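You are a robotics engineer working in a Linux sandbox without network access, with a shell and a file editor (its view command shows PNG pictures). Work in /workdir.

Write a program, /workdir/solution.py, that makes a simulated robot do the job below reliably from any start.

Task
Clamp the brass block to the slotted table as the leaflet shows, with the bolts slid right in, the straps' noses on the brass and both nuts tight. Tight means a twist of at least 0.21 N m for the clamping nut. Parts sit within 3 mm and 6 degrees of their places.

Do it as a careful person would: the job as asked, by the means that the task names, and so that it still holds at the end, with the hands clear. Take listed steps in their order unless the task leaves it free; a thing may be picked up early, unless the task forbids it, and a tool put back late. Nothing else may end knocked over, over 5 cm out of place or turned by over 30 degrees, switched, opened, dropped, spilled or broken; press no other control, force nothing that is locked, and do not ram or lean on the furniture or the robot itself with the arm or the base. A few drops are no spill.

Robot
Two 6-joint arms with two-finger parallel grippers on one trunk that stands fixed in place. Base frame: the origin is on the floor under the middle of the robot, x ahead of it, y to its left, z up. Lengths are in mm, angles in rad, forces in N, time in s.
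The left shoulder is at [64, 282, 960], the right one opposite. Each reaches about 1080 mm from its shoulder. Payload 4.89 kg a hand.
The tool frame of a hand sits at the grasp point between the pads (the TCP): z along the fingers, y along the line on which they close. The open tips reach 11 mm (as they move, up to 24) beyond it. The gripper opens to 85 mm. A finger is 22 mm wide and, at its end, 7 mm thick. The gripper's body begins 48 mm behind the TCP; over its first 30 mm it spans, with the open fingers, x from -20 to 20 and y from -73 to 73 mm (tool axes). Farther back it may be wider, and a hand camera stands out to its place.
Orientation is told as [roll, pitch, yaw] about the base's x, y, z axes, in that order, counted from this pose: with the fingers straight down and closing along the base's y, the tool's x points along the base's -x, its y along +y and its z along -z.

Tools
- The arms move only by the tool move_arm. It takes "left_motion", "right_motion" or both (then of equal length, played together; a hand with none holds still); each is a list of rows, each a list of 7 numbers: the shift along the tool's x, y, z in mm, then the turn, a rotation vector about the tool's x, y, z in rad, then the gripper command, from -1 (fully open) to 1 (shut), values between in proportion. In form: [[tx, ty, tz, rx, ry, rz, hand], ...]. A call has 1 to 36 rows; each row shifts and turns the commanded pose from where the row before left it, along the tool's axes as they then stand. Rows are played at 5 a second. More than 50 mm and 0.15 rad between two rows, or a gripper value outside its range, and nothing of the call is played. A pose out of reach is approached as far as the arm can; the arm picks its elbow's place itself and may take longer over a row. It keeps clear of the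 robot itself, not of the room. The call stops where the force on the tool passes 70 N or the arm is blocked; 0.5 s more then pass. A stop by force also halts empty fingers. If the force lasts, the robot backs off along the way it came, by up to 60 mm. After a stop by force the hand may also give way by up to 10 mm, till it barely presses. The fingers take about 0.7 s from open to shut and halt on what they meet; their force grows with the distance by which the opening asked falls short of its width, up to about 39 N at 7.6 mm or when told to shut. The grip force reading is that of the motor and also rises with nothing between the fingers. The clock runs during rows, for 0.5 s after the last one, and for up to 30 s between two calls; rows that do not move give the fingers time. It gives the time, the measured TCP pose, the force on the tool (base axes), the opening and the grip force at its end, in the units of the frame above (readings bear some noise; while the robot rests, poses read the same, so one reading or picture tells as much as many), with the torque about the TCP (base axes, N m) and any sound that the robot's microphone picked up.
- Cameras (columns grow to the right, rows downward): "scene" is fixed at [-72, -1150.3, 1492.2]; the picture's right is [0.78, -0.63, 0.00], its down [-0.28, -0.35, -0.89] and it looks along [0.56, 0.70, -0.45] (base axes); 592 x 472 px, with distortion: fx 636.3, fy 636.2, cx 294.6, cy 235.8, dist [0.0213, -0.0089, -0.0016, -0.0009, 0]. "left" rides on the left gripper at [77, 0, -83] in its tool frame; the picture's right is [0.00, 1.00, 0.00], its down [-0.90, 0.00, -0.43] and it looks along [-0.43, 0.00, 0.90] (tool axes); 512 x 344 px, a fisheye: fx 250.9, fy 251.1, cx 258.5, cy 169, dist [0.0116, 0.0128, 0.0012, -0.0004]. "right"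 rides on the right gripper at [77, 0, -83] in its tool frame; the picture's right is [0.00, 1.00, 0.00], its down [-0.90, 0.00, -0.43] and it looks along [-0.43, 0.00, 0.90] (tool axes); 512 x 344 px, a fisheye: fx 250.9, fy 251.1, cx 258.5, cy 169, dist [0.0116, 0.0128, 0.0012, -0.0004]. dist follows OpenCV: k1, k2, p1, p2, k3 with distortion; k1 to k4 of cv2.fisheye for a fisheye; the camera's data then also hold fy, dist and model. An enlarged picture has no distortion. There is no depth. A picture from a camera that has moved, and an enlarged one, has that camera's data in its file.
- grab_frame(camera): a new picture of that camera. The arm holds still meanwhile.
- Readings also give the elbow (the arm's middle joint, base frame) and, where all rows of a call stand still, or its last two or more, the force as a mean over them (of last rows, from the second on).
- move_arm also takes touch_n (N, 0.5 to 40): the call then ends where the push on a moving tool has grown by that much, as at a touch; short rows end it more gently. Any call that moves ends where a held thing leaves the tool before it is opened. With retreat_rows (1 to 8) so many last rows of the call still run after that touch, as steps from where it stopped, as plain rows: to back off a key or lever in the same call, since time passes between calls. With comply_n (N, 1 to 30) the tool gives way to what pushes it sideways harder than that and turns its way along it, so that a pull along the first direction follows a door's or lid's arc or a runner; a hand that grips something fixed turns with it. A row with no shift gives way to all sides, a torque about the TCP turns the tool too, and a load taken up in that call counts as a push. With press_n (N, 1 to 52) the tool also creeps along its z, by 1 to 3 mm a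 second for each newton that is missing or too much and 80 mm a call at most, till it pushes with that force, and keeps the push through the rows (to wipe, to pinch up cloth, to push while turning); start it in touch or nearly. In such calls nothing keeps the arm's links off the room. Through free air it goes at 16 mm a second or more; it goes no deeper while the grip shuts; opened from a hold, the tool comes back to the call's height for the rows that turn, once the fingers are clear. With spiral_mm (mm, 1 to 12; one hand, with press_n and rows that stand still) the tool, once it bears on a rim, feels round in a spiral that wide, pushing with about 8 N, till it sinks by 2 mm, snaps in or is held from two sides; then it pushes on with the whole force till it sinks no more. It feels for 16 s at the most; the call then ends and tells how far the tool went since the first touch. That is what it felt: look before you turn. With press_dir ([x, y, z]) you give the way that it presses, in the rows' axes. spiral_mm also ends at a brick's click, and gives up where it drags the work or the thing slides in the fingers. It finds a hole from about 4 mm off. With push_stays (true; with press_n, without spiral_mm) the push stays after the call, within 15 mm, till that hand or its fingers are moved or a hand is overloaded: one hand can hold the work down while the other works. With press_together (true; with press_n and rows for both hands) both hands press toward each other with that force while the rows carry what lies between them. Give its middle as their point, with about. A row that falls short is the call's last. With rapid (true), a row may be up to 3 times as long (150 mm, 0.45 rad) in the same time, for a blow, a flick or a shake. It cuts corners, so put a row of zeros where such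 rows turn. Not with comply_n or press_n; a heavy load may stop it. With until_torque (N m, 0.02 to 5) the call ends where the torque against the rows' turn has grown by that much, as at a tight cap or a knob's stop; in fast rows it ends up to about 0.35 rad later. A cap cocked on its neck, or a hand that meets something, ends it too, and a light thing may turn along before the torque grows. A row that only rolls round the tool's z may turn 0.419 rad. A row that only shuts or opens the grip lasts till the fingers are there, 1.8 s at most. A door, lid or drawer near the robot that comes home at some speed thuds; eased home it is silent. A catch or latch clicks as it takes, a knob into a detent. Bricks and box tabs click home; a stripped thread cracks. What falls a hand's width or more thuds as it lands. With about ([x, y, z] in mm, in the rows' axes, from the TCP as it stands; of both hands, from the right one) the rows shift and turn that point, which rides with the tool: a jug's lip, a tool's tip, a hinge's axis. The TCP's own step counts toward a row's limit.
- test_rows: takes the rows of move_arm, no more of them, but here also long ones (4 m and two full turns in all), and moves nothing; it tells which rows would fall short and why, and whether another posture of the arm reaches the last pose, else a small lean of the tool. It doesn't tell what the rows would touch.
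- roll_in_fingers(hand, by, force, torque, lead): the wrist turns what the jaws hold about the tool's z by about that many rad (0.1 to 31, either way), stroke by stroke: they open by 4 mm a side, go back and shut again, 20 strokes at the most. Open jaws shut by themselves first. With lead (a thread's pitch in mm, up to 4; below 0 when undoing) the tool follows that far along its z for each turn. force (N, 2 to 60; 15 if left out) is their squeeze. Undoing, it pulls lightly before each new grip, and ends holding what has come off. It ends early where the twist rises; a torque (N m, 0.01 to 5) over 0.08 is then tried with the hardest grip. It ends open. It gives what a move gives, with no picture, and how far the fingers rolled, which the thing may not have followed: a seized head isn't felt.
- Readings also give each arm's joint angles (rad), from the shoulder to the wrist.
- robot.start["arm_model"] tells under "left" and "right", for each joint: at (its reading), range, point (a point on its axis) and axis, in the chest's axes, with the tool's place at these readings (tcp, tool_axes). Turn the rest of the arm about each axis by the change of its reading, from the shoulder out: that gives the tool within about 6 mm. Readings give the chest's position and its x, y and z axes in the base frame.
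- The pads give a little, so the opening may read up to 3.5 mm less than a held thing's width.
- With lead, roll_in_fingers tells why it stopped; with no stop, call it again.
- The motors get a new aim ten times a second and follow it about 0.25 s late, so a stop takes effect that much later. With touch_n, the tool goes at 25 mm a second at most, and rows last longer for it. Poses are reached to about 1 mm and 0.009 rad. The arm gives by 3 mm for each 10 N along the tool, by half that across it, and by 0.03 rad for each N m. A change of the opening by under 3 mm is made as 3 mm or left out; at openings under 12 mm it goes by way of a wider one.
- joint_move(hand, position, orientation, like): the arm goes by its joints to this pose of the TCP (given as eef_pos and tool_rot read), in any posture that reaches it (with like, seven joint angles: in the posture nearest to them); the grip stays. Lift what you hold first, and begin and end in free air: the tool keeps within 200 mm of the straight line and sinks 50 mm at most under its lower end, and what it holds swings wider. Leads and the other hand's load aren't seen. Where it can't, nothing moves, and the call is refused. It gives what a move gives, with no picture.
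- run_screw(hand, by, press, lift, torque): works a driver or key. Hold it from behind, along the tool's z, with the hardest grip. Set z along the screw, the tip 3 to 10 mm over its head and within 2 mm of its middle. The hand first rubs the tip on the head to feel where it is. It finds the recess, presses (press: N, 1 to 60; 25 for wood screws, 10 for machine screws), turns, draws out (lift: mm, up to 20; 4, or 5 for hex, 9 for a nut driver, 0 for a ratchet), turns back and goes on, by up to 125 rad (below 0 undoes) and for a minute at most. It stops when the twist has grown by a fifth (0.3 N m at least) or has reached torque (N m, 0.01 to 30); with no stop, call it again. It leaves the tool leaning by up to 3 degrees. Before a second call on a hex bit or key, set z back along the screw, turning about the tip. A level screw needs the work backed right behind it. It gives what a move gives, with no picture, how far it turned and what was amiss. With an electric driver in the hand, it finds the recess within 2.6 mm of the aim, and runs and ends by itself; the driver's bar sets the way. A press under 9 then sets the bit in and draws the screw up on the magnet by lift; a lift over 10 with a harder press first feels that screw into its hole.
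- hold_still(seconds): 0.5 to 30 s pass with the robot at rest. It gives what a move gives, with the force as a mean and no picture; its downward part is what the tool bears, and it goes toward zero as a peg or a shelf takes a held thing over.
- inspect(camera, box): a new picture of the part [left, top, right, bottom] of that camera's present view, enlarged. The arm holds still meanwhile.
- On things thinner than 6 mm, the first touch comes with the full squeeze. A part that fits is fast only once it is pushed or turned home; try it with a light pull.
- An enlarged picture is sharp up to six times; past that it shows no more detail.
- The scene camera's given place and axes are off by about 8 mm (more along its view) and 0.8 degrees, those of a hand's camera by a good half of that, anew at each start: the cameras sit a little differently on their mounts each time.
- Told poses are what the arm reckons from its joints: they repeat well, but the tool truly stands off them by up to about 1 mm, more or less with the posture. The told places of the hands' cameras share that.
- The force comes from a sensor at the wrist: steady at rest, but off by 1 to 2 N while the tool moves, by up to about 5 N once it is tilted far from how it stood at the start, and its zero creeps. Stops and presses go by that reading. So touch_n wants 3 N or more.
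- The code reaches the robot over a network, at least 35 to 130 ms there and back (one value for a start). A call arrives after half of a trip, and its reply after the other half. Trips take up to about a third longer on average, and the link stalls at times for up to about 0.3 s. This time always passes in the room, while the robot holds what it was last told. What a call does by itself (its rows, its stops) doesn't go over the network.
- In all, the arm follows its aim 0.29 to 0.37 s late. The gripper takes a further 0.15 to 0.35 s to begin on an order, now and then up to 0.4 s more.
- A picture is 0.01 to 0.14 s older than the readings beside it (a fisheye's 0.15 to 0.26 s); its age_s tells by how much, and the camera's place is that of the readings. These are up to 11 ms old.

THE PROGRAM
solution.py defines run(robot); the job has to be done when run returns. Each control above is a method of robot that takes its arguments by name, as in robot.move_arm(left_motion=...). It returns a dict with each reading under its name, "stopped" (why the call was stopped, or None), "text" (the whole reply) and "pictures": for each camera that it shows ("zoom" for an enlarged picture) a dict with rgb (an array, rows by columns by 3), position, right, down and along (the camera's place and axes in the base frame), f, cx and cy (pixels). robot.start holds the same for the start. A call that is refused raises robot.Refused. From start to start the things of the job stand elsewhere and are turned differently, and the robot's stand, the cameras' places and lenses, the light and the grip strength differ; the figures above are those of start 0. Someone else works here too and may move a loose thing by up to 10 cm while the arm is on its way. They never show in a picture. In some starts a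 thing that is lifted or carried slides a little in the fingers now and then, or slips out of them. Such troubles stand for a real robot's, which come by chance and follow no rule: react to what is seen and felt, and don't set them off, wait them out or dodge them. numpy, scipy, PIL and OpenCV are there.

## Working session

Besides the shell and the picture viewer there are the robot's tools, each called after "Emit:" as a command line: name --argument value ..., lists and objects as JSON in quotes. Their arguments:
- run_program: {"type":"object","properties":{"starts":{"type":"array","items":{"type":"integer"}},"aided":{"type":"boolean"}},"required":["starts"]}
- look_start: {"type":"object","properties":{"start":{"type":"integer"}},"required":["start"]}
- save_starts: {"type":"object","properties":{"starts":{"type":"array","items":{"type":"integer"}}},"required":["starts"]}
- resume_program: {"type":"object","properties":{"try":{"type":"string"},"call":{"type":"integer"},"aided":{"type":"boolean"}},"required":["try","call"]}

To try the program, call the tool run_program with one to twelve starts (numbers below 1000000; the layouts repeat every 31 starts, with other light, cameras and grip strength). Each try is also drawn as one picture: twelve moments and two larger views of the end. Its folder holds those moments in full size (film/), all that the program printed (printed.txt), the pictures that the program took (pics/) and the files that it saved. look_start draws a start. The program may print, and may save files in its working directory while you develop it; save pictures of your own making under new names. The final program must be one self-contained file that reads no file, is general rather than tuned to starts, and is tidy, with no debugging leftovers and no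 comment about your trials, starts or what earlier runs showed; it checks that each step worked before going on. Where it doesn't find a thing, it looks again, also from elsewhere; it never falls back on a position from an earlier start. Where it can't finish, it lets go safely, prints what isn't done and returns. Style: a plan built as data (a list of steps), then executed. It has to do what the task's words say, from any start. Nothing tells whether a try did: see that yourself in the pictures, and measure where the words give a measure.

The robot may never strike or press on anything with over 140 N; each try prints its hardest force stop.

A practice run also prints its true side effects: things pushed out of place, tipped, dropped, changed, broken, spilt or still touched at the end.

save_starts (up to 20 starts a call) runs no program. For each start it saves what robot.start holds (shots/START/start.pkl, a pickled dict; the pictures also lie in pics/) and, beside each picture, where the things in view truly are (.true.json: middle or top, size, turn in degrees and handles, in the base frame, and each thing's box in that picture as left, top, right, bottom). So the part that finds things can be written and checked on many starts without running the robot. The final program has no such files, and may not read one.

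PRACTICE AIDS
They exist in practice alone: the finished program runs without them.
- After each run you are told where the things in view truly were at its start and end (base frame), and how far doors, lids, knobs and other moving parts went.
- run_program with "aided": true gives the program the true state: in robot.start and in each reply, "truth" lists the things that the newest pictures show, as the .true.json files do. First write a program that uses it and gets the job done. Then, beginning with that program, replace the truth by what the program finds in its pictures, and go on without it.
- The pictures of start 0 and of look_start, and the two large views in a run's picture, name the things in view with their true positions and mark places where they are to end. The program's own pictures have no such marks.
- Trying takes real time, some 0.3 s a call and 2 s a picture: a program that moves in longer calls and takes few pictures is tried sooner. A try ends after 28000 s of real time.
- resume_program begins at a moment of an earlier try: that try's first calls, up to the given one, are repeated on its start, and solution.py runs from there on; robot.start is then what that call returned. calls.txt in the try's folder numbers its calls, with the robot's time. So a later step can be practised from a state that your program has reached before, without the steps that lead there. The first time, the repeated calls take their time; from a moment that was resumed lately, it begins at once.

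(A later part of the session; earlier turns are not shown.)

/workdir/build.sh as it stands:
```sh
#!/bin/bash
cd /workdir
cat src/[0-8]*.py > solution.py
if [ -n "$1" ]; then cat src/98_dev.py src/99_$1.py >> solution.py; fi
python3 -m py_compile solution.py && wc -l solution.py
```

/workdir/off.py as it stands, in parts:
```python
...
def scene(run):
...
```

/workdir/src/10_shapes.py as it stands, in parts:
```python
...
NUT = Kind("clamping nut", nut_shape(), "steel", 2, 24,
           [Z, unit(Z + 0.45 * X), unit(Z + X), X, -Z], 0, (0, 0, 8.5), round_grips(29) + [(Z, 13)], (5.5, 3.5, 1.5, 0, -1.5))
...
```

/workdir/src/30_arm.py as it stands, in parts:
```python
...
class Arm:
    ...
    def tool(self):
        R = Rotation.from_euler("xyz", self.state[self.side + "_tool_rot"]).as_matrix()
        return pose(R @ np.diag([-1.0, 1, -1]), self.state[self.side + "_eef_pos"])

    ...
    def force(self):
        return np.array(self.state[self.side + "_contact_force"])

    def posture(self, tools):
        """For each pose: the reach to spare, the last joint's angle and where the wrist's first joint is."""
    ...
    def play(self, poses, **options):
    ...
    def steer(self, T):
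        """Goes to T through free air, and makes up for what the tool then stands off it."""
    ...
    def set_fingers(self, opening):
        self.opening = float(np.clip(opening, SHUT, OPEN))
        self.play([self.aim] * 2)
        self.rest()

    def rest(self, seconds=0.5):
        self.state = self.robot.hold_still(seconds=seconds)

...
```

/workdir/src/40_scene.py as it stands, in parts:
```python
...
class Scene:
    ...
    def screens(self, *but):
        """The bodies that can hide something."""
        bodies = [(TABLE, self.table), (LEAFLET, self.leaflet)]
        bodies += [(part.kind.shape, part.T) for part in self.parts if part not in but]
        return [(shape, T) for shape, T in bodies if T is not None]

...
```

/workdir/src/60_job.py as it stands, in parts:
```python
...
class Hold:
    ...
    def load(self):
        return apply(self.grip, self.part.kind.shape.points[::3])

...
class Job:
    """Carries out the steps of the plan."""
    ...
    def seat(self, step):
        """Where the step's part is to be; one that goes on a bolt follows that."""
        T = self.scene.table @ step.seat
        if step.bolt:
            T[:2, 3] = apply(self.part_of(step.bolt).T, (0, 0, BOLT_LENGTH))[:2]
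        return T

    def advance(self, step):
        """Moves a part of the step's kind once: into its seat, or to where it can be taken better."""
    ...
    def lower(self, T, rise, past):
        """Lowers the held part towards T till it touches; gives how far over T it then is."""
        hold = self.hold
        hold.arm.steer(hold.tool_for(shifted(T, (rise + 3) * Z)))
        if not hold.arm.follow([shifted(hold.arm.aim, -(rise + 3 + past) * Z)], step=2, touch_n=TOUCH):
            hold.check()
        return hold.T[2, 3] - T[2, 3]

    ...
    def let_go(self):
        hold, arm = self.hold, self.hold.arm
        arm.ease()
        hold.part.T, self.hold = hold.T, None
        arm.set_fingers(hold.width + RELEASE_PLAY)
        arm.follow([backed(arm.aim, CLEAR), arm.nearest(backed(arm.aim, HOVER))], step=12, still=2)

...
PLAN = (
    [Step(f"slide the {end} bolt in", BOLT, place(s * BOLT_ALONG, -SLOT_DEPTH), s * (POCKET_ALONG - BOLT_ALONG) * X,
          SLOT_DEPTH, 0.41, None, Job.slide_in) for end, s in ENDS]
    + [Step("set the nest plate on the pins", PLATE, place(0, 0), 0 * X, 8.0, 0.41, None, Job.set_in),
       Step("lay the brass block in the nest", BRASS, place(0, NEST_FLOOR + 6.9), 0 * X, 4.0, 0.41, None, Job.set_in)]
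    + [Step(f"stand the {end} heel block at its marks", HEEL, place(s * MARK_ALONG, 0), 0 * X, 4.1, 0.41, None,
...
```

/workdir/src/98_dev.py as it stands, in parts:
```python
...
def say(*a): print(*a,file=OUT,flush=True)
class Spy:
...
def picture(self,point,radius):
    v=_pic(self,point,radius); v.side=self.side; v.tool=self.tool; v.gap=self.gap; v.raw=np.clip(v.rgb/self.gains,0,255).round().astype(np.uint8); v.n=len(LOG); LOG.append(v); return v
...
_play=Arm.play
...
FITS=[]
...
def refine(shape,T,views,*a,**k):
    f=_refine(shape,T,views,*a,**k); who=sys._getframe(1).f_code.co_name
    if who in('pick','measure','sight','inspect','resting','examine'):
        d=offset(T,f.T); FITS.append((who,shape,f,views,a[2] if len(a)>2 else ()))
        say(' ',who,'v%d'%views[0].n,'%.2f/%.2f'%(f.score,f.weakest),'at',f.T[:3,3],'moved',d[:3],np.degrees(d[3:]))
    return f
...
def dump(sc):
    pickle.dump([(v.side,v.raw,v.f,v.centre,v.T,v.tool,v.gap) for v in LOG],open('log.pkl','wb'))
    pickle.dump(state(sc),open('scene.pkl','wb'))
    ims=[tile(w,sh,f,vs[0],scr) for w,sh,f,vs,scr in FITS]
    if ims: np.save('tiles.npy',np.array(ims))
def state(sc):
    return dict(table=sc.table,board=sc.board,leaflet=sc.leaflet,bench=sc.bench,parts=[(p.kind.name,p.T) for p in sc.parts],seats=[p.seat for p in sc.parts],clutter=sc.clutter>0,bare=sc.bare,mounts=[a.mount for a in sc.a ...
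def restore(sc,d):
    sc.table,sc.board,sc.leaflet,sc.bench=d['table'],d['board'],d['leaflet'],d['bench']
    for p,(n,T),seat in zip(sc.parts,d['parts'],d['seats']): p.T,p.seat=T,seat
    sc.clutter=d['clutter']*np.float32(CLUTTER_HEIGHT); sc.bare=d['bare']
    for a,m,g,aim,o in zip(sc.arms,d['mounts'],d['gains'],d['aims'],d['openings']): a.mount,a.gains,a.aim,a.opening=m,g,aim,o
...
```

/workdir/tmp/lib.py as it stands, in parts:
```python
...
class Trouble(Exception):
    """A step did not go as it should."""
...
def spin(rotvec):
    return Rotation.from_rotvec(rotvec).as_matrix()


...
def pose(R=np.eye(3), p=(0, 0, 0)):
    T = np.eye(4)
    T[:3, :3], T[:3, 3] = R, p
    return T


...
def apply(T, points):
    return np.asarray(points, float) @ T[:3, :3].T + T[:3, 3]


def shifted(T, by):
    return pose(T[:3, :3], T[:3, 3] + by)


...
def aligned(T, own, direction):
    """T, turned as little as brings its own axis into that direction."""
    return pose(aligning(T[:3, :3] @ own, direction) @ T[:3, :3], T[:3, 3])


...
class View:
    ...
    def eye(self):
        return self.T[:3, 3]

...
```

```bash
cd /workdir && cat $(ls -d runs/*_start0 | tail -1)/dev.txt | sed 's/np.float64//g; s/np.int64//g; s/  */ /g; s/\[ /[/g' | head -90
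```

```text
 #5 l 1 miss [0.5 -0.3 0.3] [2 3 0] z 1070.5 F [0. -0.3 0.1] gap 85.3
 #9 l 1 miss [0.5 -0.4 0.3] [2 3 0] z 1070.5 F [0.3 0. 0.5] gap 85.3
 #13 l 1 miss [0.5 -0.4 0.3] [2 3 0] z 1070.5 F [0.6 -0.3 0.4] gap 85.3
 #14 r 3 miss [0. 0.27 0.4 ] [2 0 0] z 1100.6 F [0.3 0.6 -0.2] gap 85.3
 #33 r 1 miss [0.1 1.2 -0.1] [-2 0 0] z 1070.1 F [0.9 0.8 0. ] gap 85.3
 #37 r 1 miss [0.2 1.3 -0.1] [-2 0 0] z 1070.1 F [0.9 0.8 0. ] gap 85.3
 #41 r 1 miss [0.3 1.3 0. ] [-2 0 0] z 1070.2 F [0.8 0.9 -0.2] gap 85.3
== slide the first bolt in call 63 t 109.1
 resting v18 0.73/0.64 at [811.4 -5.7 788.49] moved [0.12 -0.05 0.01] [-0. 0. -0.31]
 from_rest ('1.3', 'right', 'final', '[803. -237. 794.]', 'up 1.0', 'slant 15', 7, 21)
 pick v20 0.87/0.79 at [811.47 -6. 788.49] moved [0.07 -0.3 0. ] [0.02 -0.02 0.37]
 #73 r 4 miss [-0.05 0.81 0.4 ] [2 4 -6] z 871.2 F [0.1 -0.1 0.2] gap 21.9
 #74 r 3 miss [0.49 1.32 0.81] [-2 0 -4] z 871.2 F [0. 0.4 0.7] gap 21.9
 #75 r 3 miss [0.74 0.83 0.11] [1 2 0] z 870.1 F [0.3 -0.1 -0.1] gap 21.9
 #76 r 13 {'touch_n': 5.0} miss [-0.47 0.03 -0.23] [2 4 4] z 830.0 F [0. 0.2 0.2] gap 21.9
 #77 r 1 miss [-0.57 0.03 -0.23] [2 4 4] z 830.0 F [-0.1 0. 0.4] gap 7.6
 measure v21 0.82/0.73 at [805.33 -297.65 854.42] moved [-0.26 0.01 -0.06] [-0.36 -0.32 -0.18]
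 measure [7.64 -0.16 40.88]
 sight v22 0.90/0.50 at [800.04 -187.39 805.48] moved [-0.2 -0.27 -0. ] [0. 0. -0.01]
 #85 r 3 miss [0.08 -0.59 -1.14] [2 6 9] z 850.0 F [-0.1 0.5 -0.2] gap 7.6
 #86 r 3 miss [0.32 -0.63 -1.31] [4 8 4] z 849.8 F [-0.2 0.5 0. ] gap 7.6
 #87 r 10 {'touch_n': 4.0} stopped in row 10 (right miss [0.14 0.16 0.02] [0 2 -5] z 835.2 F [-0.2 0.7 1.2] gap 7.6
 lower over -0.07
 #89 r 21 {'touch_n': 6.0} stopped in row 21 (right miss [0.36 -0.04 0.02] [-3 -3 -8] z 835.2 F [0.7 -2. 1.1] gap 7.6
 #91 r 1 miss [0.36 -0.24 -0.98] [0 -4 -6] z 834.2 F [0.2 0.1 0.2] gap 14.3
 inspect v23 0.81/0.57 at [802.74 -237.04 793.78] moved [0.3 0.4 -0. ] [0. -0.01 0.49]
== slide the second bolt in call 95 t 185.8
 resting v24 0.72/0.59 at [806.89 81.28 788.49] moved [0.1 -0.05 0.01] [-0. 0. -0.43]
 from_rest ('0.5', 'right', 'final', '[798. -137. 794.]', 'up 1.0', 'slant 8', 7, 21)
 pick v26 0.77/0.67 at [807.28 81.53 788.49] moved [0.38 0.26 -0. ] [0.02 -0. 0.47]
 #105 r 4 miss [2.07 -0.21 -0.67] [0 -1 -5] z 871.5 F [0.1 0.5 -0.5] gap 21.9
 #106 r 3 miss [2.03 0.18 -1.24] [0 -2 -11] z 871.6 F [0. -0.5 -0.1] gap 21.9
 #107 r 3 miss [2.5 0.17 -1.11] [0 -4 -7] z 872.3 F [0.2 -0.2 -1. ] gap 21.9
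 #108 r 13 {'touch_n': 5.0} miss [0.16 -0.02 0.17] [0 -2 4] z 830.7 F [-0.1 0.3 -0.3] gap 21.9
 #109 r 1 miss [0.16 -0.02 0.17] [0 -2 4] z 830.7 F [-0.1 0.6 -0.5] gap 7.6
 measure v27 0.74/0.66 at [795.28 -77.05 855.67] moved [-0.09 -0.25 -0.02] [0.07 -0.07 -0.18]
 measure [4.22 -0.11 42.04]
 sight v28 0.84/0.50 at [800.51 -187.07 805.48] moved [0.47 0.32 -0. ] [-0. 0. 0.]
 #117 r 3 miss [0.54 -0.31 0.27] [0 -8 11] z 850.3 F [0.2 0.2 -1.3] gap 7.6
 #118 r 3 miss [0.65 0.33 0.55] [-5 -6 9] z 851.0 F [-0.1 0.5 -1.3] gap 7.6
 #119 r 10 {'touch_n': 4.0} stopped in row 10 (right miss [0.22 0.34 0.07] [-5 2 -3] z 836.0 F [-0.1 0.1 0.3] gap 7.6
 lower over -0.02
 #121 r 22 {'touch_n': 6.0} miss [0.79 2.4 0.27] [0 3 0] z 836.2 F [-1.7 5.6 -1. ] gap 7.6
 #123 r 1 miss [0.79 2.4 0.27] [4 5 -1] z 836.2 F [-0.2 0.6 -0.5] gap 14.3
 inspect v29 0.82/0.68 at [798.59 -137.34 793.78] moved [0.49 -0.31 -0. ] [0.02 0. 0.73]
== set the nest plate on the pins call 127 t 243.5
 resting v30 0.82/0.76 at [797.67 266.99 788.49] moved [0.2 -0.05 0.01] [-0. -0. 0.02]
 from_rest ('5.5', 'left', 'final', '[801. -187. 805.]', 'up 1.0', 'slant 23', 54, 68)
 pick v32 0.70/0.43 at [797.84 265.79 788.53] moved [0.17 -1.2 0.04] [-0.04 -0.03 -0.05]
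 #139 l 3 miss [-0.36 0.44 -0.29] [10 -1 -3] z 841.7 F [-0.3 -0.1 0.7] gap 68.3
 #140 l 3 miss [-0.34 0.61 -0.28] [5 -4 2] z 841.8 F [-0.5 0.1 0.6] gap 68.3
 #141 l 10 {'touch_n': 5.0} miss [0.22 -0.47 0.16] [-4 -3 3] z 812.4 F [-0.3 -0.2 0.3] gap 68.3
 #142 l 1 miss [0.02 -0.27 0.26] [-4 -3 4] z 812.5 F [-1. -0.3 0.7] gap 54.0
 measure v33 0.73/0.34 at [800.62 -187.17 865.93] moved [-0.16 0.04 0.13] [-0.08 -0.08 -0.03]
 measure [4.25 -0.02 22.97]
 sight v34 0.91/0.42 at [800.56 -187.02 805.48] moved [0.05 0.05 0. ] [0. -0. -0.08]
 #150 l 3 miss [0.95 0.18 2.62] [-6 0 -3] z 839.9 F [0.2 1.2 -1.2] gap 54.0
 #151 l 3 miss [0.88 0.37 2.13] [-9 -1 -4] z 838.8 F [0.3 0.6 -1.4] gap 54.0
 #152 l 8 {'touch_n': 4.0} stopped in row 8 (left h miss [-0.27 0.19 0.03] [-1 0 8] z 829.6 F [0.5 0.3 0. ] gap 54.0
 lower over 1.31
 #154 l 1 miss [-0.27 0.19 0.03] [-1 0 8] z 829.6 F [0.2 0.5 -0.5] gap 60.5
 inspect v35 0.66/0.30 at [800.17 -189.06 805.51] moved [-0.38 -2.04 0.02] [-0.02 -0. 0.6 ]
== lay the brass block in the nest call 158 t 303.4
 resting v36 0.70/0.39 at [704.55 296.66 792.59] moved [0.25 0.01 0. ] [0.97 0.35 0.26]
 from_rest ('5.2', 'left', 'stage', '[784. 44. 795.]', 'up 1.0', 'slant 8', 44, 58)
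 pick v38 0.83/0.52 at [704.82 296.98 792.6 ] moved [0.26 0.32 0. ] [0. -0. 0.12]
 #169 l 3 miss [-2.57 -0.9 0.56] [2 3 2] z 846.4 F [0.3 0.1 -0.1] gap 58.3
 #170 l 3 miss [-2.5 -0.44 1.05] [-3 4 6] z 847.1 F [0.3 -0.4 0.4] gap 58.3
 #171 l 10 {'touch_n': 5.0} miss [-0.07 0.84 0.62] [2 -3 5] z 815.3 F [-0.3 -0.7 0.5] gap 58.3
 #172 l 1 miss [-0.17 0.54 0.82] [-2 -3 5] z 815.5 F [-0.2 -0.1 0.8] gap 44.0
 measure v39 0.77/0.42 at [783.83 44.36 846.45] moved [-0.2 -0.27 0.14] [0. -0.87 0.06]
 measure [0.08 -0.27 22.93]
 #178 l 3 miss [0.36 0.56 1.58] [-6 -2 -1] z 825.3 F [0. 0.4 -3. ] gap 44.0
 #179 l 7 {'touch_n': 4.0} stopped in row 7 (left h miss [0.08 0.03 0.08] [-2 -1 1] z 818.0 F [0.3 -0.4 -1.4] gap 44.0
 lower over -0.01
 #181 l 1 miss [0.18 0.03 0.28] [-2 -1 -1] z 818.2 F [0.3 -0.1 0.5] gap 50.5
== lay the brass block in the nest call 183 t 352.6
 resting v40 0.72/0.52 at [783.95 43.74 795.33] moved [0.12 0.01 -0. ] [-0. 0. 0.11]
 from_rest ('1.0', 'right', 'final', '[801. -187. 823.]', 'up 1.0', 'slant 0', 44, 58)
 pick v42 0.84/0.76 at [783.85 43.6 795.32] moved [-0.1 -0.14 -0.01] [-0. 0.01 -0.24]
 #195 r 3 miss [0.18 1.4 -0.6 ] [0 9 0] z 847.6 F [0. -0.3 0. ] gap 58.3
 #196 r 3 miss [0.91 1.5 -1.05] [-2 3 -4] z 847.5 F [-0.3 0.1 -0.2] gap 58.3
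 #197 r 10 {'touch_n': 5.0} miss [0.15 -0.1 0.25] [-2 -5 -4] z 816.2 F [0.3 0.1 -0.4] gap 58.3
 #198 r 1 miss [0.15 0.1 0.45] [-2 -5 -4] z 816.4 F [0.1 0.1 -0.3] gap 44.0
 measure v43 0.90/0.65 at [800.87 -187.01 878.03] moved [0.1 -0.17 0.01] [-1.09 0.03 0.48]
 measure [0.32 -0.09 21.17]
 sight v44 0.93/0.86 at [800.4 -186.73 805.48] moved [-0.16 0.29 -0. ] [0. -0. 0.03]
 #206 r 3 miss [-0.17 0.04 0.1 ] [-5 0 -4] z 850.3 F [0.1 0. -3.5] gap 44.0
 #207 r 3 miss [-0.06 -0.14 0.26] [-1 1 -5] z 851.4 F [-0.3 0.1 -3.8] gap 44.0
 #208 r 6 {'touch_n': 4.0} stopped in row 6 (right miss [-0.09 -0.48 -0.01] [2 -1 -2] z 844.9 F [0.4 0.3 -2.5] gap 44.0
```

```bash
cd /workdir && cat > dv.sh <<'E'
#!/bin/bash
# dv.sh start [grep-pattern]
d=$(ls -d /workdir/runs/*_start$1 | tail -1)
sed 's/np.float64//g; s/np.int64//g; s/  */ /g; s/\[ /[/g; s/ \]/]/g; s/stopped in row/ROW/; s/(right h*//; s/(left h*//' $d/dev.txt | tr -d "'" | grep -E "${2:-.}"
E
chmod +x dv.sh; ./dv.sh 0 | sed -n '91,200p' | grep -vE "^ #[0-9]+ . [1-4] miss|resting|pick v" | cut -c1-130
```

```text
 lower over 0.65
 inspect v45 0.86/0.70 at [800.65 -187.04 823.07] moved [0.26 -0.31 -0.01] [0. 0. -0.16]
== stand the first heel block at its marks call 214 t 412.2
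 from_rest (2.5, right, final, [804. -269. 805.], up 1.0, slant 8, 30, 44)
 #227 r 10 {touch_n: 5.0} miss [0.38 -0.49 0.04] [-2 0 -4] z 823.3 F [-0.1 -0.1 -1.1] gap 44.0
 measure v49 0.78/0.70 at [802.74 -267.92 860.32] moved [-0.18 0.21 -0.08] [0.9 0.07 0.11]
 measure [1.34 -0.27 29.78]
 sight v50 0.86/0.50 at [799.9 -187.17 805.48] moved [-0.5 -0.44 -0.] [0. 0. 0.03]
 #237 r 6 {touch_n: 4.0} ROW 6 miss [0.08 0.24 0.] [-3 0 -2] z 835.5 F [0. 0.6 1.] gap 30.0
 lower over 0.38
 inspect v51 0.94/0.89 at [803.79 -268.55 805.47] moved [-0. 0.53 -0.] [0. -0. -0.09]
== stand the second heel block at its marks call 243 t 464.7
 from_rest (4.2, left, final, [796. -105. 805.], up 1.0, slant 8, 30, 44)
 #257 l 10 {touch_n: 5.0} miss [-0.44 0.12 0.16] [-5 4 -7] z 825.5 F [0.5 0. 0.2] gap 44.3
 measure v55 0.83/0.74 at [794.86 -104.96 860.73] moved [-0.07 -0.06 -0.] [0.02 0.02 0.05]
 measure [1.55 -0.08 33.09]
 sight v56 0.91/0.50 at [800.55 -186.75 805.48] moved [0.65 0.42 0.] [0. -0. -0.13]
 #268 l 6 {touch_n: 4.0} ROW 6  miss [-0.29 0.34 -0.03] [-3 -2 -2] z 839.0 F [-0.2 -0.3 1.] gap 30.0
 lower over 0.52
 inspect v57 0.87/0.72 at [796.62 -104.54 805.49] moved [-0.23 0.29 0.01] [-0. -0. -0.25]
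== lay the first strap on call 274 t 524.0
 from_rest (3.4, left, stage, [778. 42. 788.], up 1.0, slant 0, 24, 38)
 #287 l 10 {touch_n: 5.0} miss [0.3 0.18 -0.19] [5 -2 6] z 814.1 F [0. -0.2 -0.1] gap 37.5
 measure v61 0.75/0.50 at [778.2 41.6 837.54] moved [-0.06 0.03 0.06] [0.01 -0.82 -0.25]
 measure [7.74 0.08 24.35]
 #296 l 7 {touch_n: 4.0} ROW 6  miss [-0.1 -0.86 -0.01] [-2 -1 0] z 814.8 F [0.8 -0.1 0.9] gap 24.0
 lower over 1.91
== lay the first strap on call 300 t 573.7
 from_rest (0.2, right, final, [803. -236. 830.], up 1.0, slant 0, 24, 38)
 #314 r 10 {touch_n: 5.0} miss [-0.57 -0.02 0.12] [2 -2 2] z 814.4 F [0.7 -0.5 0.] gap 38.1
 measure v65 0.81/0.50 at [802.04 -236.18 902.76] moved [-0.2 -0.06 0.05] [0.04 0. -0.11]
 measure [6.39 -0.21 26.06]
 sight v66 0.93/0.86 at [799.72 -187.22 805.48] moved [-0.84 -0.47 -0.] [0. 0. 0.19]
 sight v67 0.77/0.33 at [802.68 -237.4 793.77] moved [0.24 -0.53 -0.] [0. 0. -0.]
 #327 r 15 {touch_n: 4.0} ROW 15 miss [-0.2 0.45 0.04] [-2 2 -2] z 856.4 F [0.4 -0.5 1.6] gap 24.0
 lower over 0.15
 inspect v68 0.76/0.61 at [802.5 -237.29 830.18] moved [-0.17 0.11 0.01] [-0. -0. -0.05]
== lay the second strap on call 333 t 636.4
 from_rest (1.6, right, final, [798. -138. 830.], up 1.0, slant 8, 24, 38)
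 #346 r 10 {touch_n: 5.0} miss [-0.18 -0.19 -0.11] [0 5 2] z 814.0 F [-0.6 -1. -0.3] gap 38.3
 measure v72 0.78/0.50 at [798.9 -138.25 901.65] moved [0.23 -0.55 -0.03] [-0.56 -0.01 -0.07]
 measure [8.11 -0.2 25.19]
 sight v73 0.92/0.50 at [800.49 -187.01 805.47] moved [0.77 0.21 -0.] [-0. 0. -0.02]
 sight v74 0.80/0.50 at [798.81 -137.54 793.77] moved [0.25 -0.26 -0.] [0. -0. -0.]
 #359 r 15 {touch_n: 4.0} ROW 15 miss [0.02 -0.12 -0.03] [0 0 5] z 856.7 F [-0.2 -0.3 0.7] gap 24.0
 lower over 0.45
 inspect v75 0.82/0.76 at [799.14 -137.43 830.18] moved [0.33 0.13 0.01] [0. 0. -0.11]
```

View /workdir/runs/009_start0/film.png

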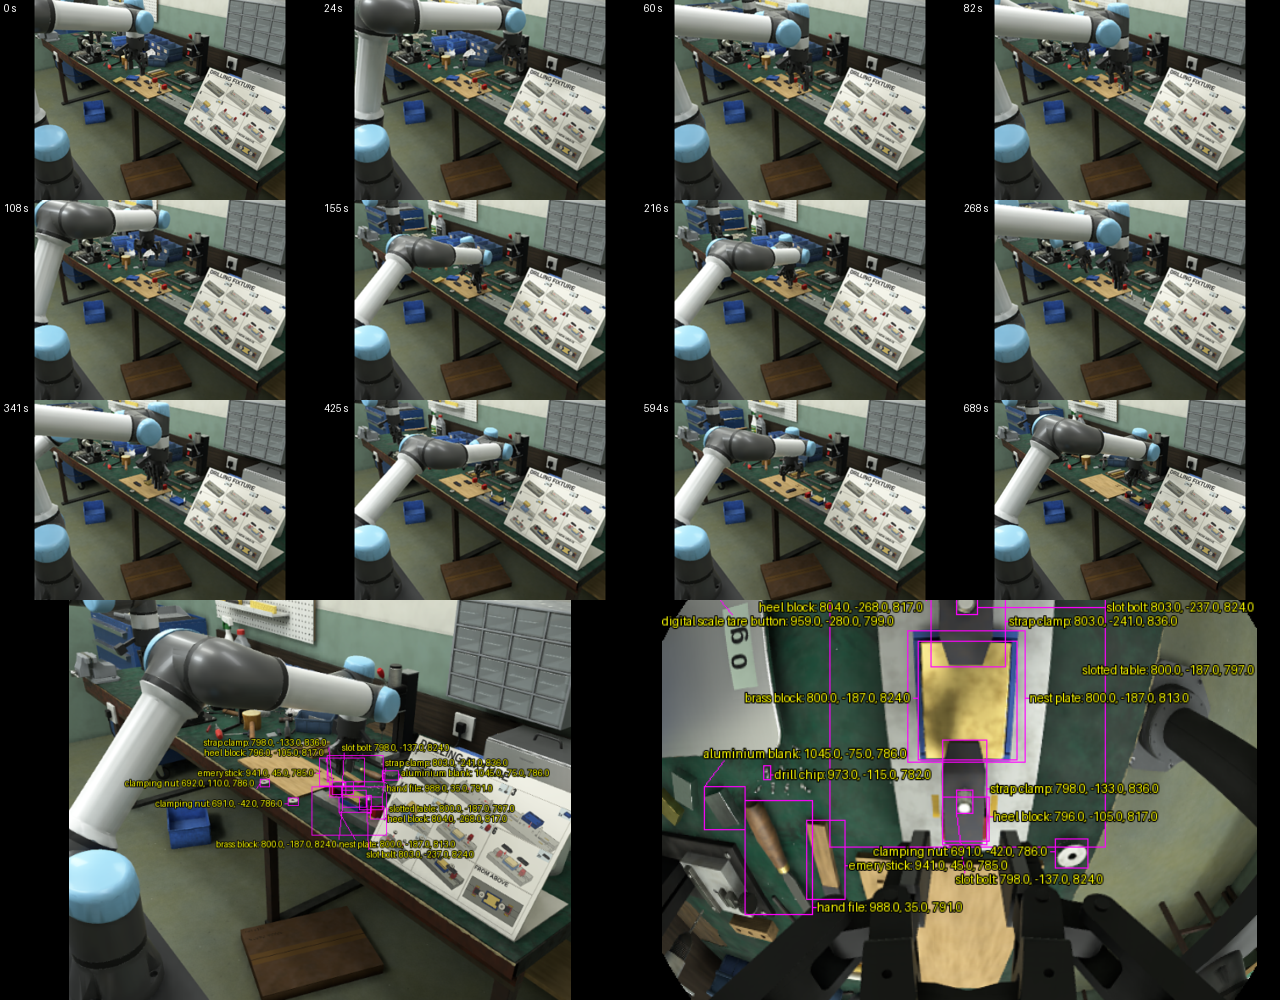

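```bash
cd /workdir
cat >> src/98_dev.py <<'E'
def resumed(robot,run,state_file):
    s=int(run.split('start')[-1]); base=pickle.load(open('/workdir/shots/%d/start.pkl'%s,'rb'))
    spy=Spy(robot); now=robot.start; spy.start=base
    job=Job(spy)
    for a in job.scene.arms: a.state=now
    restore(job.scene,pickle.load(open('/workdir/runs/%s/%s'%(run,state_file),'rb')))
    return job
E
cat > src/99_n.py <<'E'
def screw(self,step,seat):
    hold=self.hold; arm=hold.arm; sc=self.scene; part=hold.part
    over=self.lower(shifted(seat,12.7*Z),0,5)
    say('tool',arm.tool[:3,3],arm.posture(arm.tool[None]).roll)
    def look():
        T=hold.T; v=arm.picture(apply(T,(0,0,8)),30)
        f=max((refine(NUT.shape,shifted(T,dz*Z),[v],(2,1.2,.8),(T,np.eye(3),(.3,.3,10,1e-3,1e-3,1e-3)),sc.screens(part)) for dz in(-3,0,3)),key=lambda f:f.merit)
        FITS.append(('nut',NUT.shape,f,[v],())); say('  nut over seat %.2f'%(f.T[2,3]-seat[2,3]),'score %.2f'%f.score,'hand says %.2f'%(T[2,3]-seat[2,3]),'gap',arm.gap,'F',arm.force,'roll',arm.posture(arm.tool[None]).roll,arm.tool[:3,3])
    look()
    for by in (6.28,6.28,18.8):
        t=arm.state['time_s']
        arm.state=self.robot.roll_in_fingers(hand=arm.side,by=by,lead=1.25,force=20,torque=0.3); say('dt',arm.state['time_s']-t)
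        look()
    raise Trouble('end')
def run(robot):
    job=resumed(robot,'009_start0','scene.pkl'); sc=job.scene
    try:
        job.advance(PLAN[9]._replace(put=screw))
    except Exception: traceback.print_exc(file=OUT); OUT.flush()
    finally: dump(sc)
E
./build.sh n; tail -2 runs/009_start0/calls.txt
```

```text
1622 solution.py
364 689.2 s hold_still
365 689.3 s inspect
```

Emit:
resume_program --try "009_start0" --call 365

```text
start 0: the program ran to its end; ended at 873 s after 37 calls; force stops 0; side effects: none; picture: runs/010_start0/film.png
truly, at the start (base frame, mm): slotted table middle [800.0, -187.0, 797.0], turned -87.0 degrees; nest plate middle [797.0, 267.0, 796.0], turned 127.0 degrees; brass block middle [704.0, 296.0, 794.0], turned 180.0 degrees; slot bolt middle [807.0, 81.0, 818.0], turned -90.0 degrees; heel block middle [884.0, 136.0, 803.0], turned 81.0 degrees; strap clamp middle [772.0, 170.0, 794.0], turned 90.0 degrees; slot bolt middle [811.0, -6.0, 818.0], turned -85.0 degrees; heel block middle [866.0, 15.0, 805.0], turned -90.0 degrees; strap clamp middle [842.0, 161.0, 794.0], turned -90.0 degrees; clamping nut middle [692.0, 110.0, 786.0], turned -43.0 degrees; clamping nut middle [691.0, -42.0, 786.0], turned -28.0 degrees; clamp set board middle [807.0, 143.0, 787.0], turned -90.0 degrees; large screwdriver middle [794.0, 592.0, 792.0], turned -112.0 degrees
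truly, at the end (base frame, mm): slotted table middle [800.0, -187.0, 797.0], turned -87.0 degrees; nest plate middle [800.0, -187.0, 813.0], turned 93.0 degrees; brass block middle [800.0, -187.0, 824.0], turned -88.0 degrees; slot bolt middle [798.0, -135.0, 823.0], turned -93.0 degrees; heel block middle [796.0, -105.0, 817.0], turned 92.0 degrees; strap clamp middle [797.0, -130.0, 836.0], turned 91.0 degrees; slot bolt middle [803.0, -237.0, 824.0], turned -88.0 degrees; heel block middle [804.0, -268.0, 817.0], turned 93.0 degrees; strap clamp middle [803.0, -241.0, 836.0], turned -87.0 degrees; clamping nut middle [692.0, 110.0, 786.0], turned -43.0 degrees; clamping nut middle [798.0, -135.0, 848.0], turned -1.0 degrees; drill chip middle [934.0, -117.0, 782.0], turned -82.0 degrees; drill chip middle [935.0, -138.0, 782.0], turned -48.0 degrees; drill chip middle [934.0, -99.0, 782.0], turned -39.0 degrees; drill chip middle [954.0, -135.0, 782.0], turned -78.0 degrees; drill chip middle [954.0, -117.0, 782.0], turned -79.0 degrees
truly, parts that move: drill lever turns from 0 (shut) to 72 (open) degrees: -0 at the start, -0 to -0 on the way, -0 at the end; drill switch turns from 0 (shut) to 24 (open) degrees: 0 at the start, 0 to 0 on the way, 0 at the end; digital scale tare button slides from 0 (shut) to 2 (open) mm: -0 at the start, -0 to -0 on the way, -0 at the end; table clamp screw turns from 0 (shut) to 360 (open) degrees: 0 at the start, 0 to 0 on the way, 0 at the end
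```

```bash
cd /workdir && ./dv.sh 0 | cut -c1-600
```

```text
== screw the second nut tight call 0 t 689.3
 resting v0 0.74/0.66 at [691.36 -42.12 779.49] moved [0.19 0.18 0.] [-0. 0. 1.96]
 from_rest (0.0, right, final, [799. -138. 840.], up 1.0, slant 0, 29, 43)
 pick v2 0.71/0.56 at [691.17 -42.07 779.49] moved [-0.18 0.05 -0.] [-0. 0. -1.24]
 #11 r 3 miss [-0.45 -0.35 -0.4] [4 1 5] z 838.4 F [0. -0.9 0.3] gap 43.2
 #12 r 3 miss [-0.22 -0.18 -0.06] [1 3 0] z 838.5 F [-0.2 -0.4 0.5] gap 43.2
 #13 r 10 {touch_n: 5.0} miss [-0.07 0.07 0.65] [-3 2 -5] z 806.8 F [-0.8 -0.1 0.7] gap 43.2
 #14 r 1 miss [-0.07 0.07 0.65] [-3 2 -5] z 806.8 F [-0.8 -0.1 0.6] gap 30.0
 measure v3 0.74/0.57 at [798.16 -138.18 903.68] moved [0.1 -0.1 -0.01] [-0.06 0.27 -0.01]
 measure [-0.12 -0.13 27.22]
 sight v4 0.94/0.86 at [800.35 -187.48 805.47] moved [-0.14 -0.46 -0.] [0. 0. -0.03]
 sight v5 0.81/0.68 at [798.64 -137.35 793.77] moved [-0.06 0.65 0.] [0. -0. -0.]
 #24 r 3 miss [-0.72 -0.86 1.11] [-4 1 -3] z 883.1 F [-0.3 -1.2 -0.1] gap 30.0
 #25 r 3 miss [-0.28 -0.44 0.52] [-6 2 -1] z 882.4 F [0.3 -1. -0.4] gap 30.0
 #26 r 4 {touch_n: 4.0} miss [0.24 0.22 -0.19] [-2 0 2] z 874.8 F [-0.7 -1. 1.2] gap 30.0
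 lower over -5.19
tool [798.6 -137.1 874.8] [-0.11]
 nut over seat 7.26 score 0.74 hand says 7.51 gap 30.0 F [-0.9 -0.7 1.4] roll [-0.11] [798.6 -137. 874.8]
 TEXT [fingers rolled: 6.283, strokes: 4]
dt 31.399999999999977
 nut over seat 5.89 score 0.71 hand says 6.31 gap 44.8 F [-0.4 -0.6 -0.5] roll [-0.11] [797.5 -135.5 873.6]
 TEXT [fingers rolled: 6.283, strokes: 4]
dt 31.399999999999977
 nut over seat 4.60 score 0.72 hand says 5.92 gap 44.8 F [0.2 -0.3 -0.8] roll [-0.12] [797.4 -134.5 873.2]
 TEXT [fingers rolled: 18.5, strokes: 7]
dt 70.19999999999993
 nut over seat 0.78 score 0.66 hand says 2.41 gap 44.8 F [0.9 -0.3 -0.2] roll [2.68] [796.4 -133.7 869.7]
Traceback (most recent call last):
 File "solution.py", line 1620, in run
 job.advance(PLAN[9]._replace(put=screw))
 ~~~~~~~~~~~^^^^^^^^^^^^^^^^^^^^^^^^^^^^^
 File "solution.py", line 1594, in advance
 return _advance(self,step)
 File "solution.py", line 1369, in advance
 self.deliver(step, move)
 ~~~~~~~~~~~~^^^^^^^^^^^^
 File "solution.py", line 1416, in deliver
 step.put(self, step, seat)
 ~~~~~~~~^^^^^^^^^^^^^^^^^^
 File "solution.py", line 1616, in screw
 raise Trouble(end)
<run_path>.Trouble: end
```

```bash
cd /workdir
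cat > src/99_n.py <<'E'
def screw(self,step,seat):
    hold=self.hold; arm=hold.arm; sc=self.scene; part=hold.part
    over=self.lower(shifted(seat,7.2*Z),5.5,3)
    axis=apply(sc.table,step.seat[:3,3])
    def tq(): return arm.state[arm.side+'_wrist_torque']
    def look():
        T=hold.T; v=arm.picture(apply(T,(0,0,8)),30)
        f=max((refine(NUT.shape,shifted(T,dz*Z),[v],(2,1.2,.8),(T,np.eye(3),(.3,.3,10,1e-3,1e-3,1e-3)),sc.screens(part)) for dz in(-3,0,3)),key=lambda f:f.merit)
        say('  nut',f.T[:3,3]-axis,'score %.2f'%f.score,'hand',T[:3,3]-axis,'F',arm.force,tq())
    look()
    def rolled(T,a): return shifted(pose(spin(-Z*a)@T[:3,:3],axis+spin(-Z*a)@(T[:3,3]-axis)),-Z*1.25*a/2/np.pi)
    start=aligned(arm.aim,Z,-Z); start[:2,3]=axis[:2]
    start=pose(spin(Z*1.5)@start[:3,:3],start[:3,3]); arc=1.5
    for k in range(16):
        slow=hold.T[2,3]-seat[2,3]<1.6
        T=arm.aim; n=int(arc/(.1 if slow else .3))
        st=arm.play([rolled(T,arc*i/n) for i in range(n+1)],until_torque=.1)
        say('   tq',tq(),st)
        if st: break
        z=arm.aim[2,3]; arm.set_fingers(37); arc=3.0; start[2,3]=z
        T=arm.aim; arm.play([shifted(rolled(T,-3*i/8),Z*-1.25*3*i/8/2/np.pi) for i in range(9)])
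        arm.steer(start.copy()); arm.set_fingers(0)
        if k%3==0: look()
    for k in range(14):
        T=arm.aim; arm.play([T,rolled(T,.03),rolled(T,.03),rolled(T,.03)]); say('   tq',tq(),arm.posture(arm.tool[None]).roll.round(3))
        if abs(tq()[2])>.42: break
    arm.rest(2); say(tq()); look(); self.let_go()
    raise Trouble('end')
def run(robot):
    job=resumed(robot,'009_start0','scene.pkl'); sc=job.scene
    try:
        job.advance(PLAN[9]._replace(put=screw))
    except Trouble as t: say(t)
    except Exception: traceback.print_exc(file=OUT); OUT.flush()
    finally: dump(sc)
E
./build.sh n
```

```text
1637 solution.py
```

Emit:
resume_program --try "009_start0" --call 365

```text
start 0: the program ran to its end; ended at 985 s after 177 calls; force stops 0; side effects: none; picture: runs/011_start0/film.png
truly, at the start (base frame, mm): slotted table middle [800.0, -187.0, 797.0], turned -87.0 degrees; nest plate middle [797.0, 267.0, 796.0], turned 127.0 degrees; brass block middle [704.0, 296.0, 794.0], turned 180.0 degrees; slot bolt middle [807.0, 81.0, 818.0], turned -90.0 degrees; heel block middle [884.0, 136.0, 803.0], turned 81.0 degrees; strap clamp middle [772.0, 170.0, 794.0], turned 90.0 degrees; slot bolt middle [811.0, -6.0, 818.0], turned -85.0 degrees; heel block middle [866.0, 15.0, 805.0], turned -90.0 degrees; strap clamp middle [842.0, 161.0, 794.0], turned -90.0 degrees; clamping nut middle [692.0, 110.0, 786.0], turned -43.0 degrees; clamping nut middle [691.0, -42.0, 786.0], turned -28.0 degrees; clamp set board middle [807.0, 143.0, 787.0], turned -90.0 degrees; large screwdriver middle [794.0, 592.0, 792.0], turned -112.0 degrees
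truly, at the end (base frame, mm): slotted table middle [800.0, -187.0, 797.0], turned -87.0 degrees; nest plate middle [800.0, -187.0, 813.0], turned 93.0 degrees; brass block middle [800.0, -187.0, 824.0], turned -88.0 degrees; slot bolt middle [798.0, -136.0, 824.0], turned -94.0 degrees; heel block middle [797.0, -105.0, 817.0], turned 92.0 degrees; strap clamp middle [798.0, -132.0, 836.0], turned 90.0 degrees; slot bolt middle [803.0, -237.0, 824.0], turned -88.0 degrees; heel block middle [804.0, -268.0, 817.0], turned 93.0 degrees; strap clamp middle [803.0, -241.0, 836.0], turned -87.0 degrees; clamping nut middle [692.0, 110.0, 786.0], turned -43.0 degrees; clamping nut middle [798.0, -136.0, 847.0], turned -82.0 degrees; digital scale tare button middle [959.0, -280.0, 799.0], slid to -0.0 (shut 0.0, open 2.0); hand file middle [988.0, 35.0, 791.0], turned 94.0 degrees; emery stick middle [941.0, 45.0, 785.0], turned 85.0 degrees; aluminium blank middle [1045.0, -75.0, 786.0], turned -76.0 degrees; digital scale middle [1045.0, -225.0, 789.0], turned -90.0 degrees
truly, parts that move: digital scale tare button slides from 0 (shut) to 2 (open) mm: -0 at the start, -0 to -0 on the way, -0 at the end
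```

```bash
cd /workdir && ./dv.sh 0 | tail -n +14 | grep -vE "^ #[0-9]+ . [1-4] miss" | cut -c1-200
```

```text
 #26 r 6 {touch_n: 4.0} ROW 6 miss [-0.15 -0.08 -0.07] [-3 2 2] z 874.5 F [-0.2 -1.1 1.2] gap 30.0
 lower over -0.10
 nut [0.54 -0.19 6.81] score 0.73 hand [0.48 -0.22 7.1] F [-0.1 -1.1 0.7] [0.11, 0.01, -0.02]
 #29 r 5 {until_torque: 0.1} miss [-0.22 0.3 0.03] [2 10 4] z 874.3 F [-1.6 0. -0.5] gap 30.0
 tq [0.18, 0.24, 0.01] None
 nut [0.07 0.47 8.16] score 0.68 hand [0.13 0.23 7.7] F [-0.5 -0.7 -0.3] [0.07, -0.07, -0.02]
 #40 r 10 {until_torque: 0.1} miss [-0.41 0.78 0.93] [1 -2 6] z 874.6 F [-0.4 -0.1 2.7] gap 29.2
 tq [0.05, 0.04, -0.01] None
 #49 r 10 {until_torque: 0.1} miss [0.19 0.58 0.43] [8 5 2] z 873.5 F [-2. 1.2 2.4] gap 29.7
 tq [0.05, 0.09, 0.0] None
 #58 r 10 {until_torque: 0.1} miss [-0.51 0.18 0.42] [-5 8 -3] z 872.9 F [-3.1 0.6 1.2] gap 30.0
 tq [0.1, 0.19, -0.01] None
 nut [0.22 -0.18 7.22] score 0.51 hand [0.29 -0.31 5.5] F [0. -1.5 1.2] [0.1, 0.01, 0.0]
 #69 r 10 {until_torque: 0.1} miss [-0.11 0.78 0.62] [5 0 1] z 872.5 F [-1.1 1.5 2.] gap 29.7
 tq [0.2, 0.12, -0.01] None
 #78 r 10 {until_torque: 0.1} miss [0.19 0.98 0.52] [2 3 -1] z 871.8 F [0. 2.6 1.1] gap 28.9
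 tq [0.23, -0.15, 0.01] None
 #87 r 10 {until_torque: 0.1} miss [-0.21 0.38 0.41] [12 3 -1] z 871.1 F [-0.7 3. 0.4] gap 29.7
 tq [0.21, -0.07, 0.02] None
 nut [0.09 -0.02 4.76] score 0.67 hand [0.17 -0.28 3.7] F [-0.1 -0.7 0.2] [0.1, 0.0, -0.02]
 #98 r 10 {until_torque: 0.1} miss [-0.41 0.48 0.71] [-1 2 1] z 870.8 F [-1.2 1.9 1.4] gap 30.0
 tq [0.15, 0.0, -0.01] None
 #107 r 10 {until_torque: 0.1} miss [-0.21 0.78 0.41] [-3 2 -5] z 869.9 F [-2.8 0.7 -0.4] gap 29.7
 tq [0.21, 0.07, 0.01] None
 #116 r 10 {until_torque: 0.1} miss [-0.91 0.78 0.5] [-4 1 1] z 869.4 F [-2.3 1.6 2.1] gap 29.2
 tq [0.14, 0.18, -0.01] None
 nut [0.07 0.7 2.53] score 0.69 hand [0.14 0.45 0.9] F [0. -1.4 0.4] [0.2, 0.01, -0.02]
 #127 r 30 {until_torque: 0.1} miss [-0.11 0.48 -0.3] [9 6 2] z 868.0 F [0. -0.8 0.] gap 30.0
 tq [0.11, 0.09, 0.01] None
 #136 r 30 {until_torque: 0.1} miss [0.09 0.58 -0.5] [0 4 1] z 867.2 F [-2.5 1.1 -0.2] gap 30.0
 tq [0.25, 0.15, -0.02] None
 #145 r 30 {until_torque: 0.1} miss [-0.21 1.78 0.59] [-1 2 -1] z 867.7 F [-0.9 2.3 0.4] gap 29.2
 tq [0.34, 0.02, 0.04] None
 nut [0.18 -0.01 1.47] score 0.67 hand [0.24 -0.26 -0.6] F [-0.8 -1.3 1.4] [0.15, 0.01, -0.02]
 #156 r 30 {until_torque: 0.1} ROW 10 miss [-0.81 0.18 -0.24] [-2 -7 -4] z 866.7 F [-0.7 -0.8 0.6] gap 29.7
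 tq [0.14, -0.02, -0.08] ROW 10 and): the torque grew by the amount asked; the commanded pose is now the measured one
 tq [0.15, 0.02, 0.04] [-0.74]
 tq [0.1, -0.01, 0.02] [-0.71]
 tq [0.14, 0.0, 0.04] [-0.68]
 tq [0.12, -0.03, 0.06] [-0.65]
 tq [0.11, 0.0, 0.02] [-0.62]
 tq [0.15, -0.03, 0.06] [-0.59]
 tq [0.11, 0.02, 0.06] [-0.56]
 tq [0.17, 0.02, 0.05] [-0.53]
 tq [0.17, 0.03, 0.04] [-0.5]
 tq [0.24, 0.01, 0.05] [-0.47]
 tq [0.23, 0.07, 0.06] [-0.44]
 tq [0.2, 0.08, 0.04] [-0.41]
 tq [0.16, 0.0, 0.07] [-0.38]
 tq [0.11, 0.07, 0.08] [-0.35]
[0.08, 0.03, 0.04]
 nut [-0.77 0.23 1.2] score 0.64 hand [-0.99 0.1 -0.7] F [0.2 -0.7 0.7] [0.1, 0.06, 0.05]
end
```

```bash
cd /workdir && tail -8 runs/011_start0/calls.txt; cat > src/99_n.py <<'E'
def run(robot):
    job=resumed(robot,'011_start0','scene.pkl'); sc=job.scene; arm=sc.arms[0]; arm.aim=arm.tool; arm.opening=0
    def tq(): return arm.state[arm.side+'_wrist_torque']
    def rolled(T,a): return T@pose(spin(Z*a))
    for k in range(26):
        T=arm.aim; _play(arm,[T,rolled(T,.04),rolled(T,.08),rolled(T,.08),rolled(T,.08)]); say(tq()[2],arm.posture(arm.tool[None]).roll.round(2),arm.force[2],arm.state.get('sound'))
        if abs(tq()[2])>.6: break
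    arm.rest(3); say(tq()); say(arm.state['text'])
E
./build.sh n
```

```text
535 975.2 s move_arm
536 977.8 s hold_still
537 978.8 s hold_still
538 978.9 s inspect
539 980.0 s hold_still
540 981.4 s move_arm
541 982.5 s hold_still
542 984.6 s move_arm
1610 solution.py
```

Emit:
resume_program --try "011_start0" --call 538

```text
start 0: the program ran to its end; ended at 1023 s after 27 calls; force stops 0; side effects: fx nut1 is still touched; picture: runs/012_start0/film.png
truly, at the start (base frame, mm): slotted table middle [800.0, -187.0, 797.0], turned -87.0 degrees; nest plate middle [797.0, 267.0, 796.0], turned 127.0 degrees; brass block middle [704.0, 296.0, 794.0], turned 180.0 degrees; slot bolt middle [807.0, 81.0, 818.0], turned -90.0 degrees; heel block middle [884.0, 136.0, 803.0], turned 81.0 degrees; strap clamp middle [772.0, 170.0, 794.0], turned 90.0 degrees; slot bolt middle [811.0, -6.0, 818.0], turned -85.0 degrees; heel block middle [866.0, 15.0, 805.0], turned -90.0 degrees; strap clamp middle [842.0, 161.0, 794.0], turned -90.0 degrees; clamping nut middle [692.0, 110.0, 786.0], turned -43.0 degrees; clamping nut middle [691.0, -42.0, 786.0], turned -28.0 degrees; clamp set board middle [807.0, 143.0, 787.0], turned -90.0 degrees; large screwdriver middle [794.0, 592.0, 792.0], turned -112.0 degrees
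truly, at the end (base frame, mm): slotted table middle [800.0, -187.0, 797.0], turned -87.0 degrees; nest plate middle [800.0, -187.0, 813.0], turned 93.0 degrees; brass block middle [800.0, -187.0, 824.0], turned -88.0 degrees; slot bolt middle [798.0, -136.0, 824.0], turned -95.0 degrees; heel block middle [796.0, -105.0, 817.0], turned 92.0 degrees; strap clamp middle [798.0, -132.0, 836.0], turned 86.0 degrees; slot bolt middle [803.0, -237.0, 824.0], turned -88.0 degrees; heel block middle [804.0, -268.0, 817.0], turned 93.0 degrees; strap clamp middle [802.0, -241.0, 836.0], turned -87.0 degrees; clamping nut middle [692.0, 110.0, 786.0], turned -43.0 degrees; clamping nut middle [798.0, -136.0, 847.0], turned -175.0 degrees; drill chip middle [934.0, -99.0, 782.0], turned -39.0 degrees; drill chip middle [954.0, -135.0, 782.0], turned -78.0 degrees; drill chip middle [954.0, -117.0, 782.0], turned -79.0 degrees; drill chip middle [955.0, -100.0, 782.0], turned 62.0 degrees; drill chip middle [971.0, -136.0, 782.0], turned -32.0 degrees
truly, parts that move: digital scale tare button slides from 0 (shut) to 2 (open) mm: -0 at the start, -0 to -0 on the way, -0 at the end
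```

```bash
cd /workdir && ./dv.sh 0 | grep -v "^left" | tr '\n' ';' | cut -c1-1500
```

```text
0.05 [-0.27] 0.3 None;0.04 [-0.19] 0.8 None;0.07 [-0.11] 0.6 None;0.06 [-0.03] 0.7 None;0.07 [0.05] 0.2 None;0.06 [0.13] 0.2 None;0.09 [0.21] 0.3 None;0.11 [0.28] 0.8 None;0.12 [0.37] 0.5 None;0.17 [0.45] 0.1 None;0.15 [0.52] 0.4 None;0.16 [0.6] 0.5 None;0.19 [0.69] 0.1 None;0.21 [0.76] 0.8 None;0.24 [0.84] 0.4 None;0.24 [0.92] 0.3 None;0.29 [1.] 0.3 None;0.36 [1.08] 0.0 None;0.37 [1.16] 0.3 None;0.29 [1.24] -0.2 None;0.24 [1.32] 0.3 None;0.16 [1.4] 0.2 None;0.07 [1.49] -0.1 None;0.25 [1.56] 0.4 None;0.36 [1.64] 0.0 None;0.4 [1.72] 0.3 None;[0.21, 0.11, 0.13];time_s: 1023.3;right_eef_pos: [797.6, -136.5, 866.4];right_tool_rot: [0.005, -0.003, -1.529];right_contact_force: [0.7, -1.2, 0.3];right_mean force: [-0.04, -0.7, 0.6];right_wrist_torque: [0.21, 0.11, 0.13];right_finger_gap: 29.2;right_grasp_force: 39.4;right_joint angles: [0.197, 0.824, 0.0, 1.114, 1.943, 1.574, 1.726];right_elbow: [364.0, -352.1, 1248.9];chest position: [0.1, -0.1, 960.2];chest axes: [[1.0, 0.0, 0.0], [0.0, 1.0, 0.0], [0.0, 0.0, 1.0]];
```

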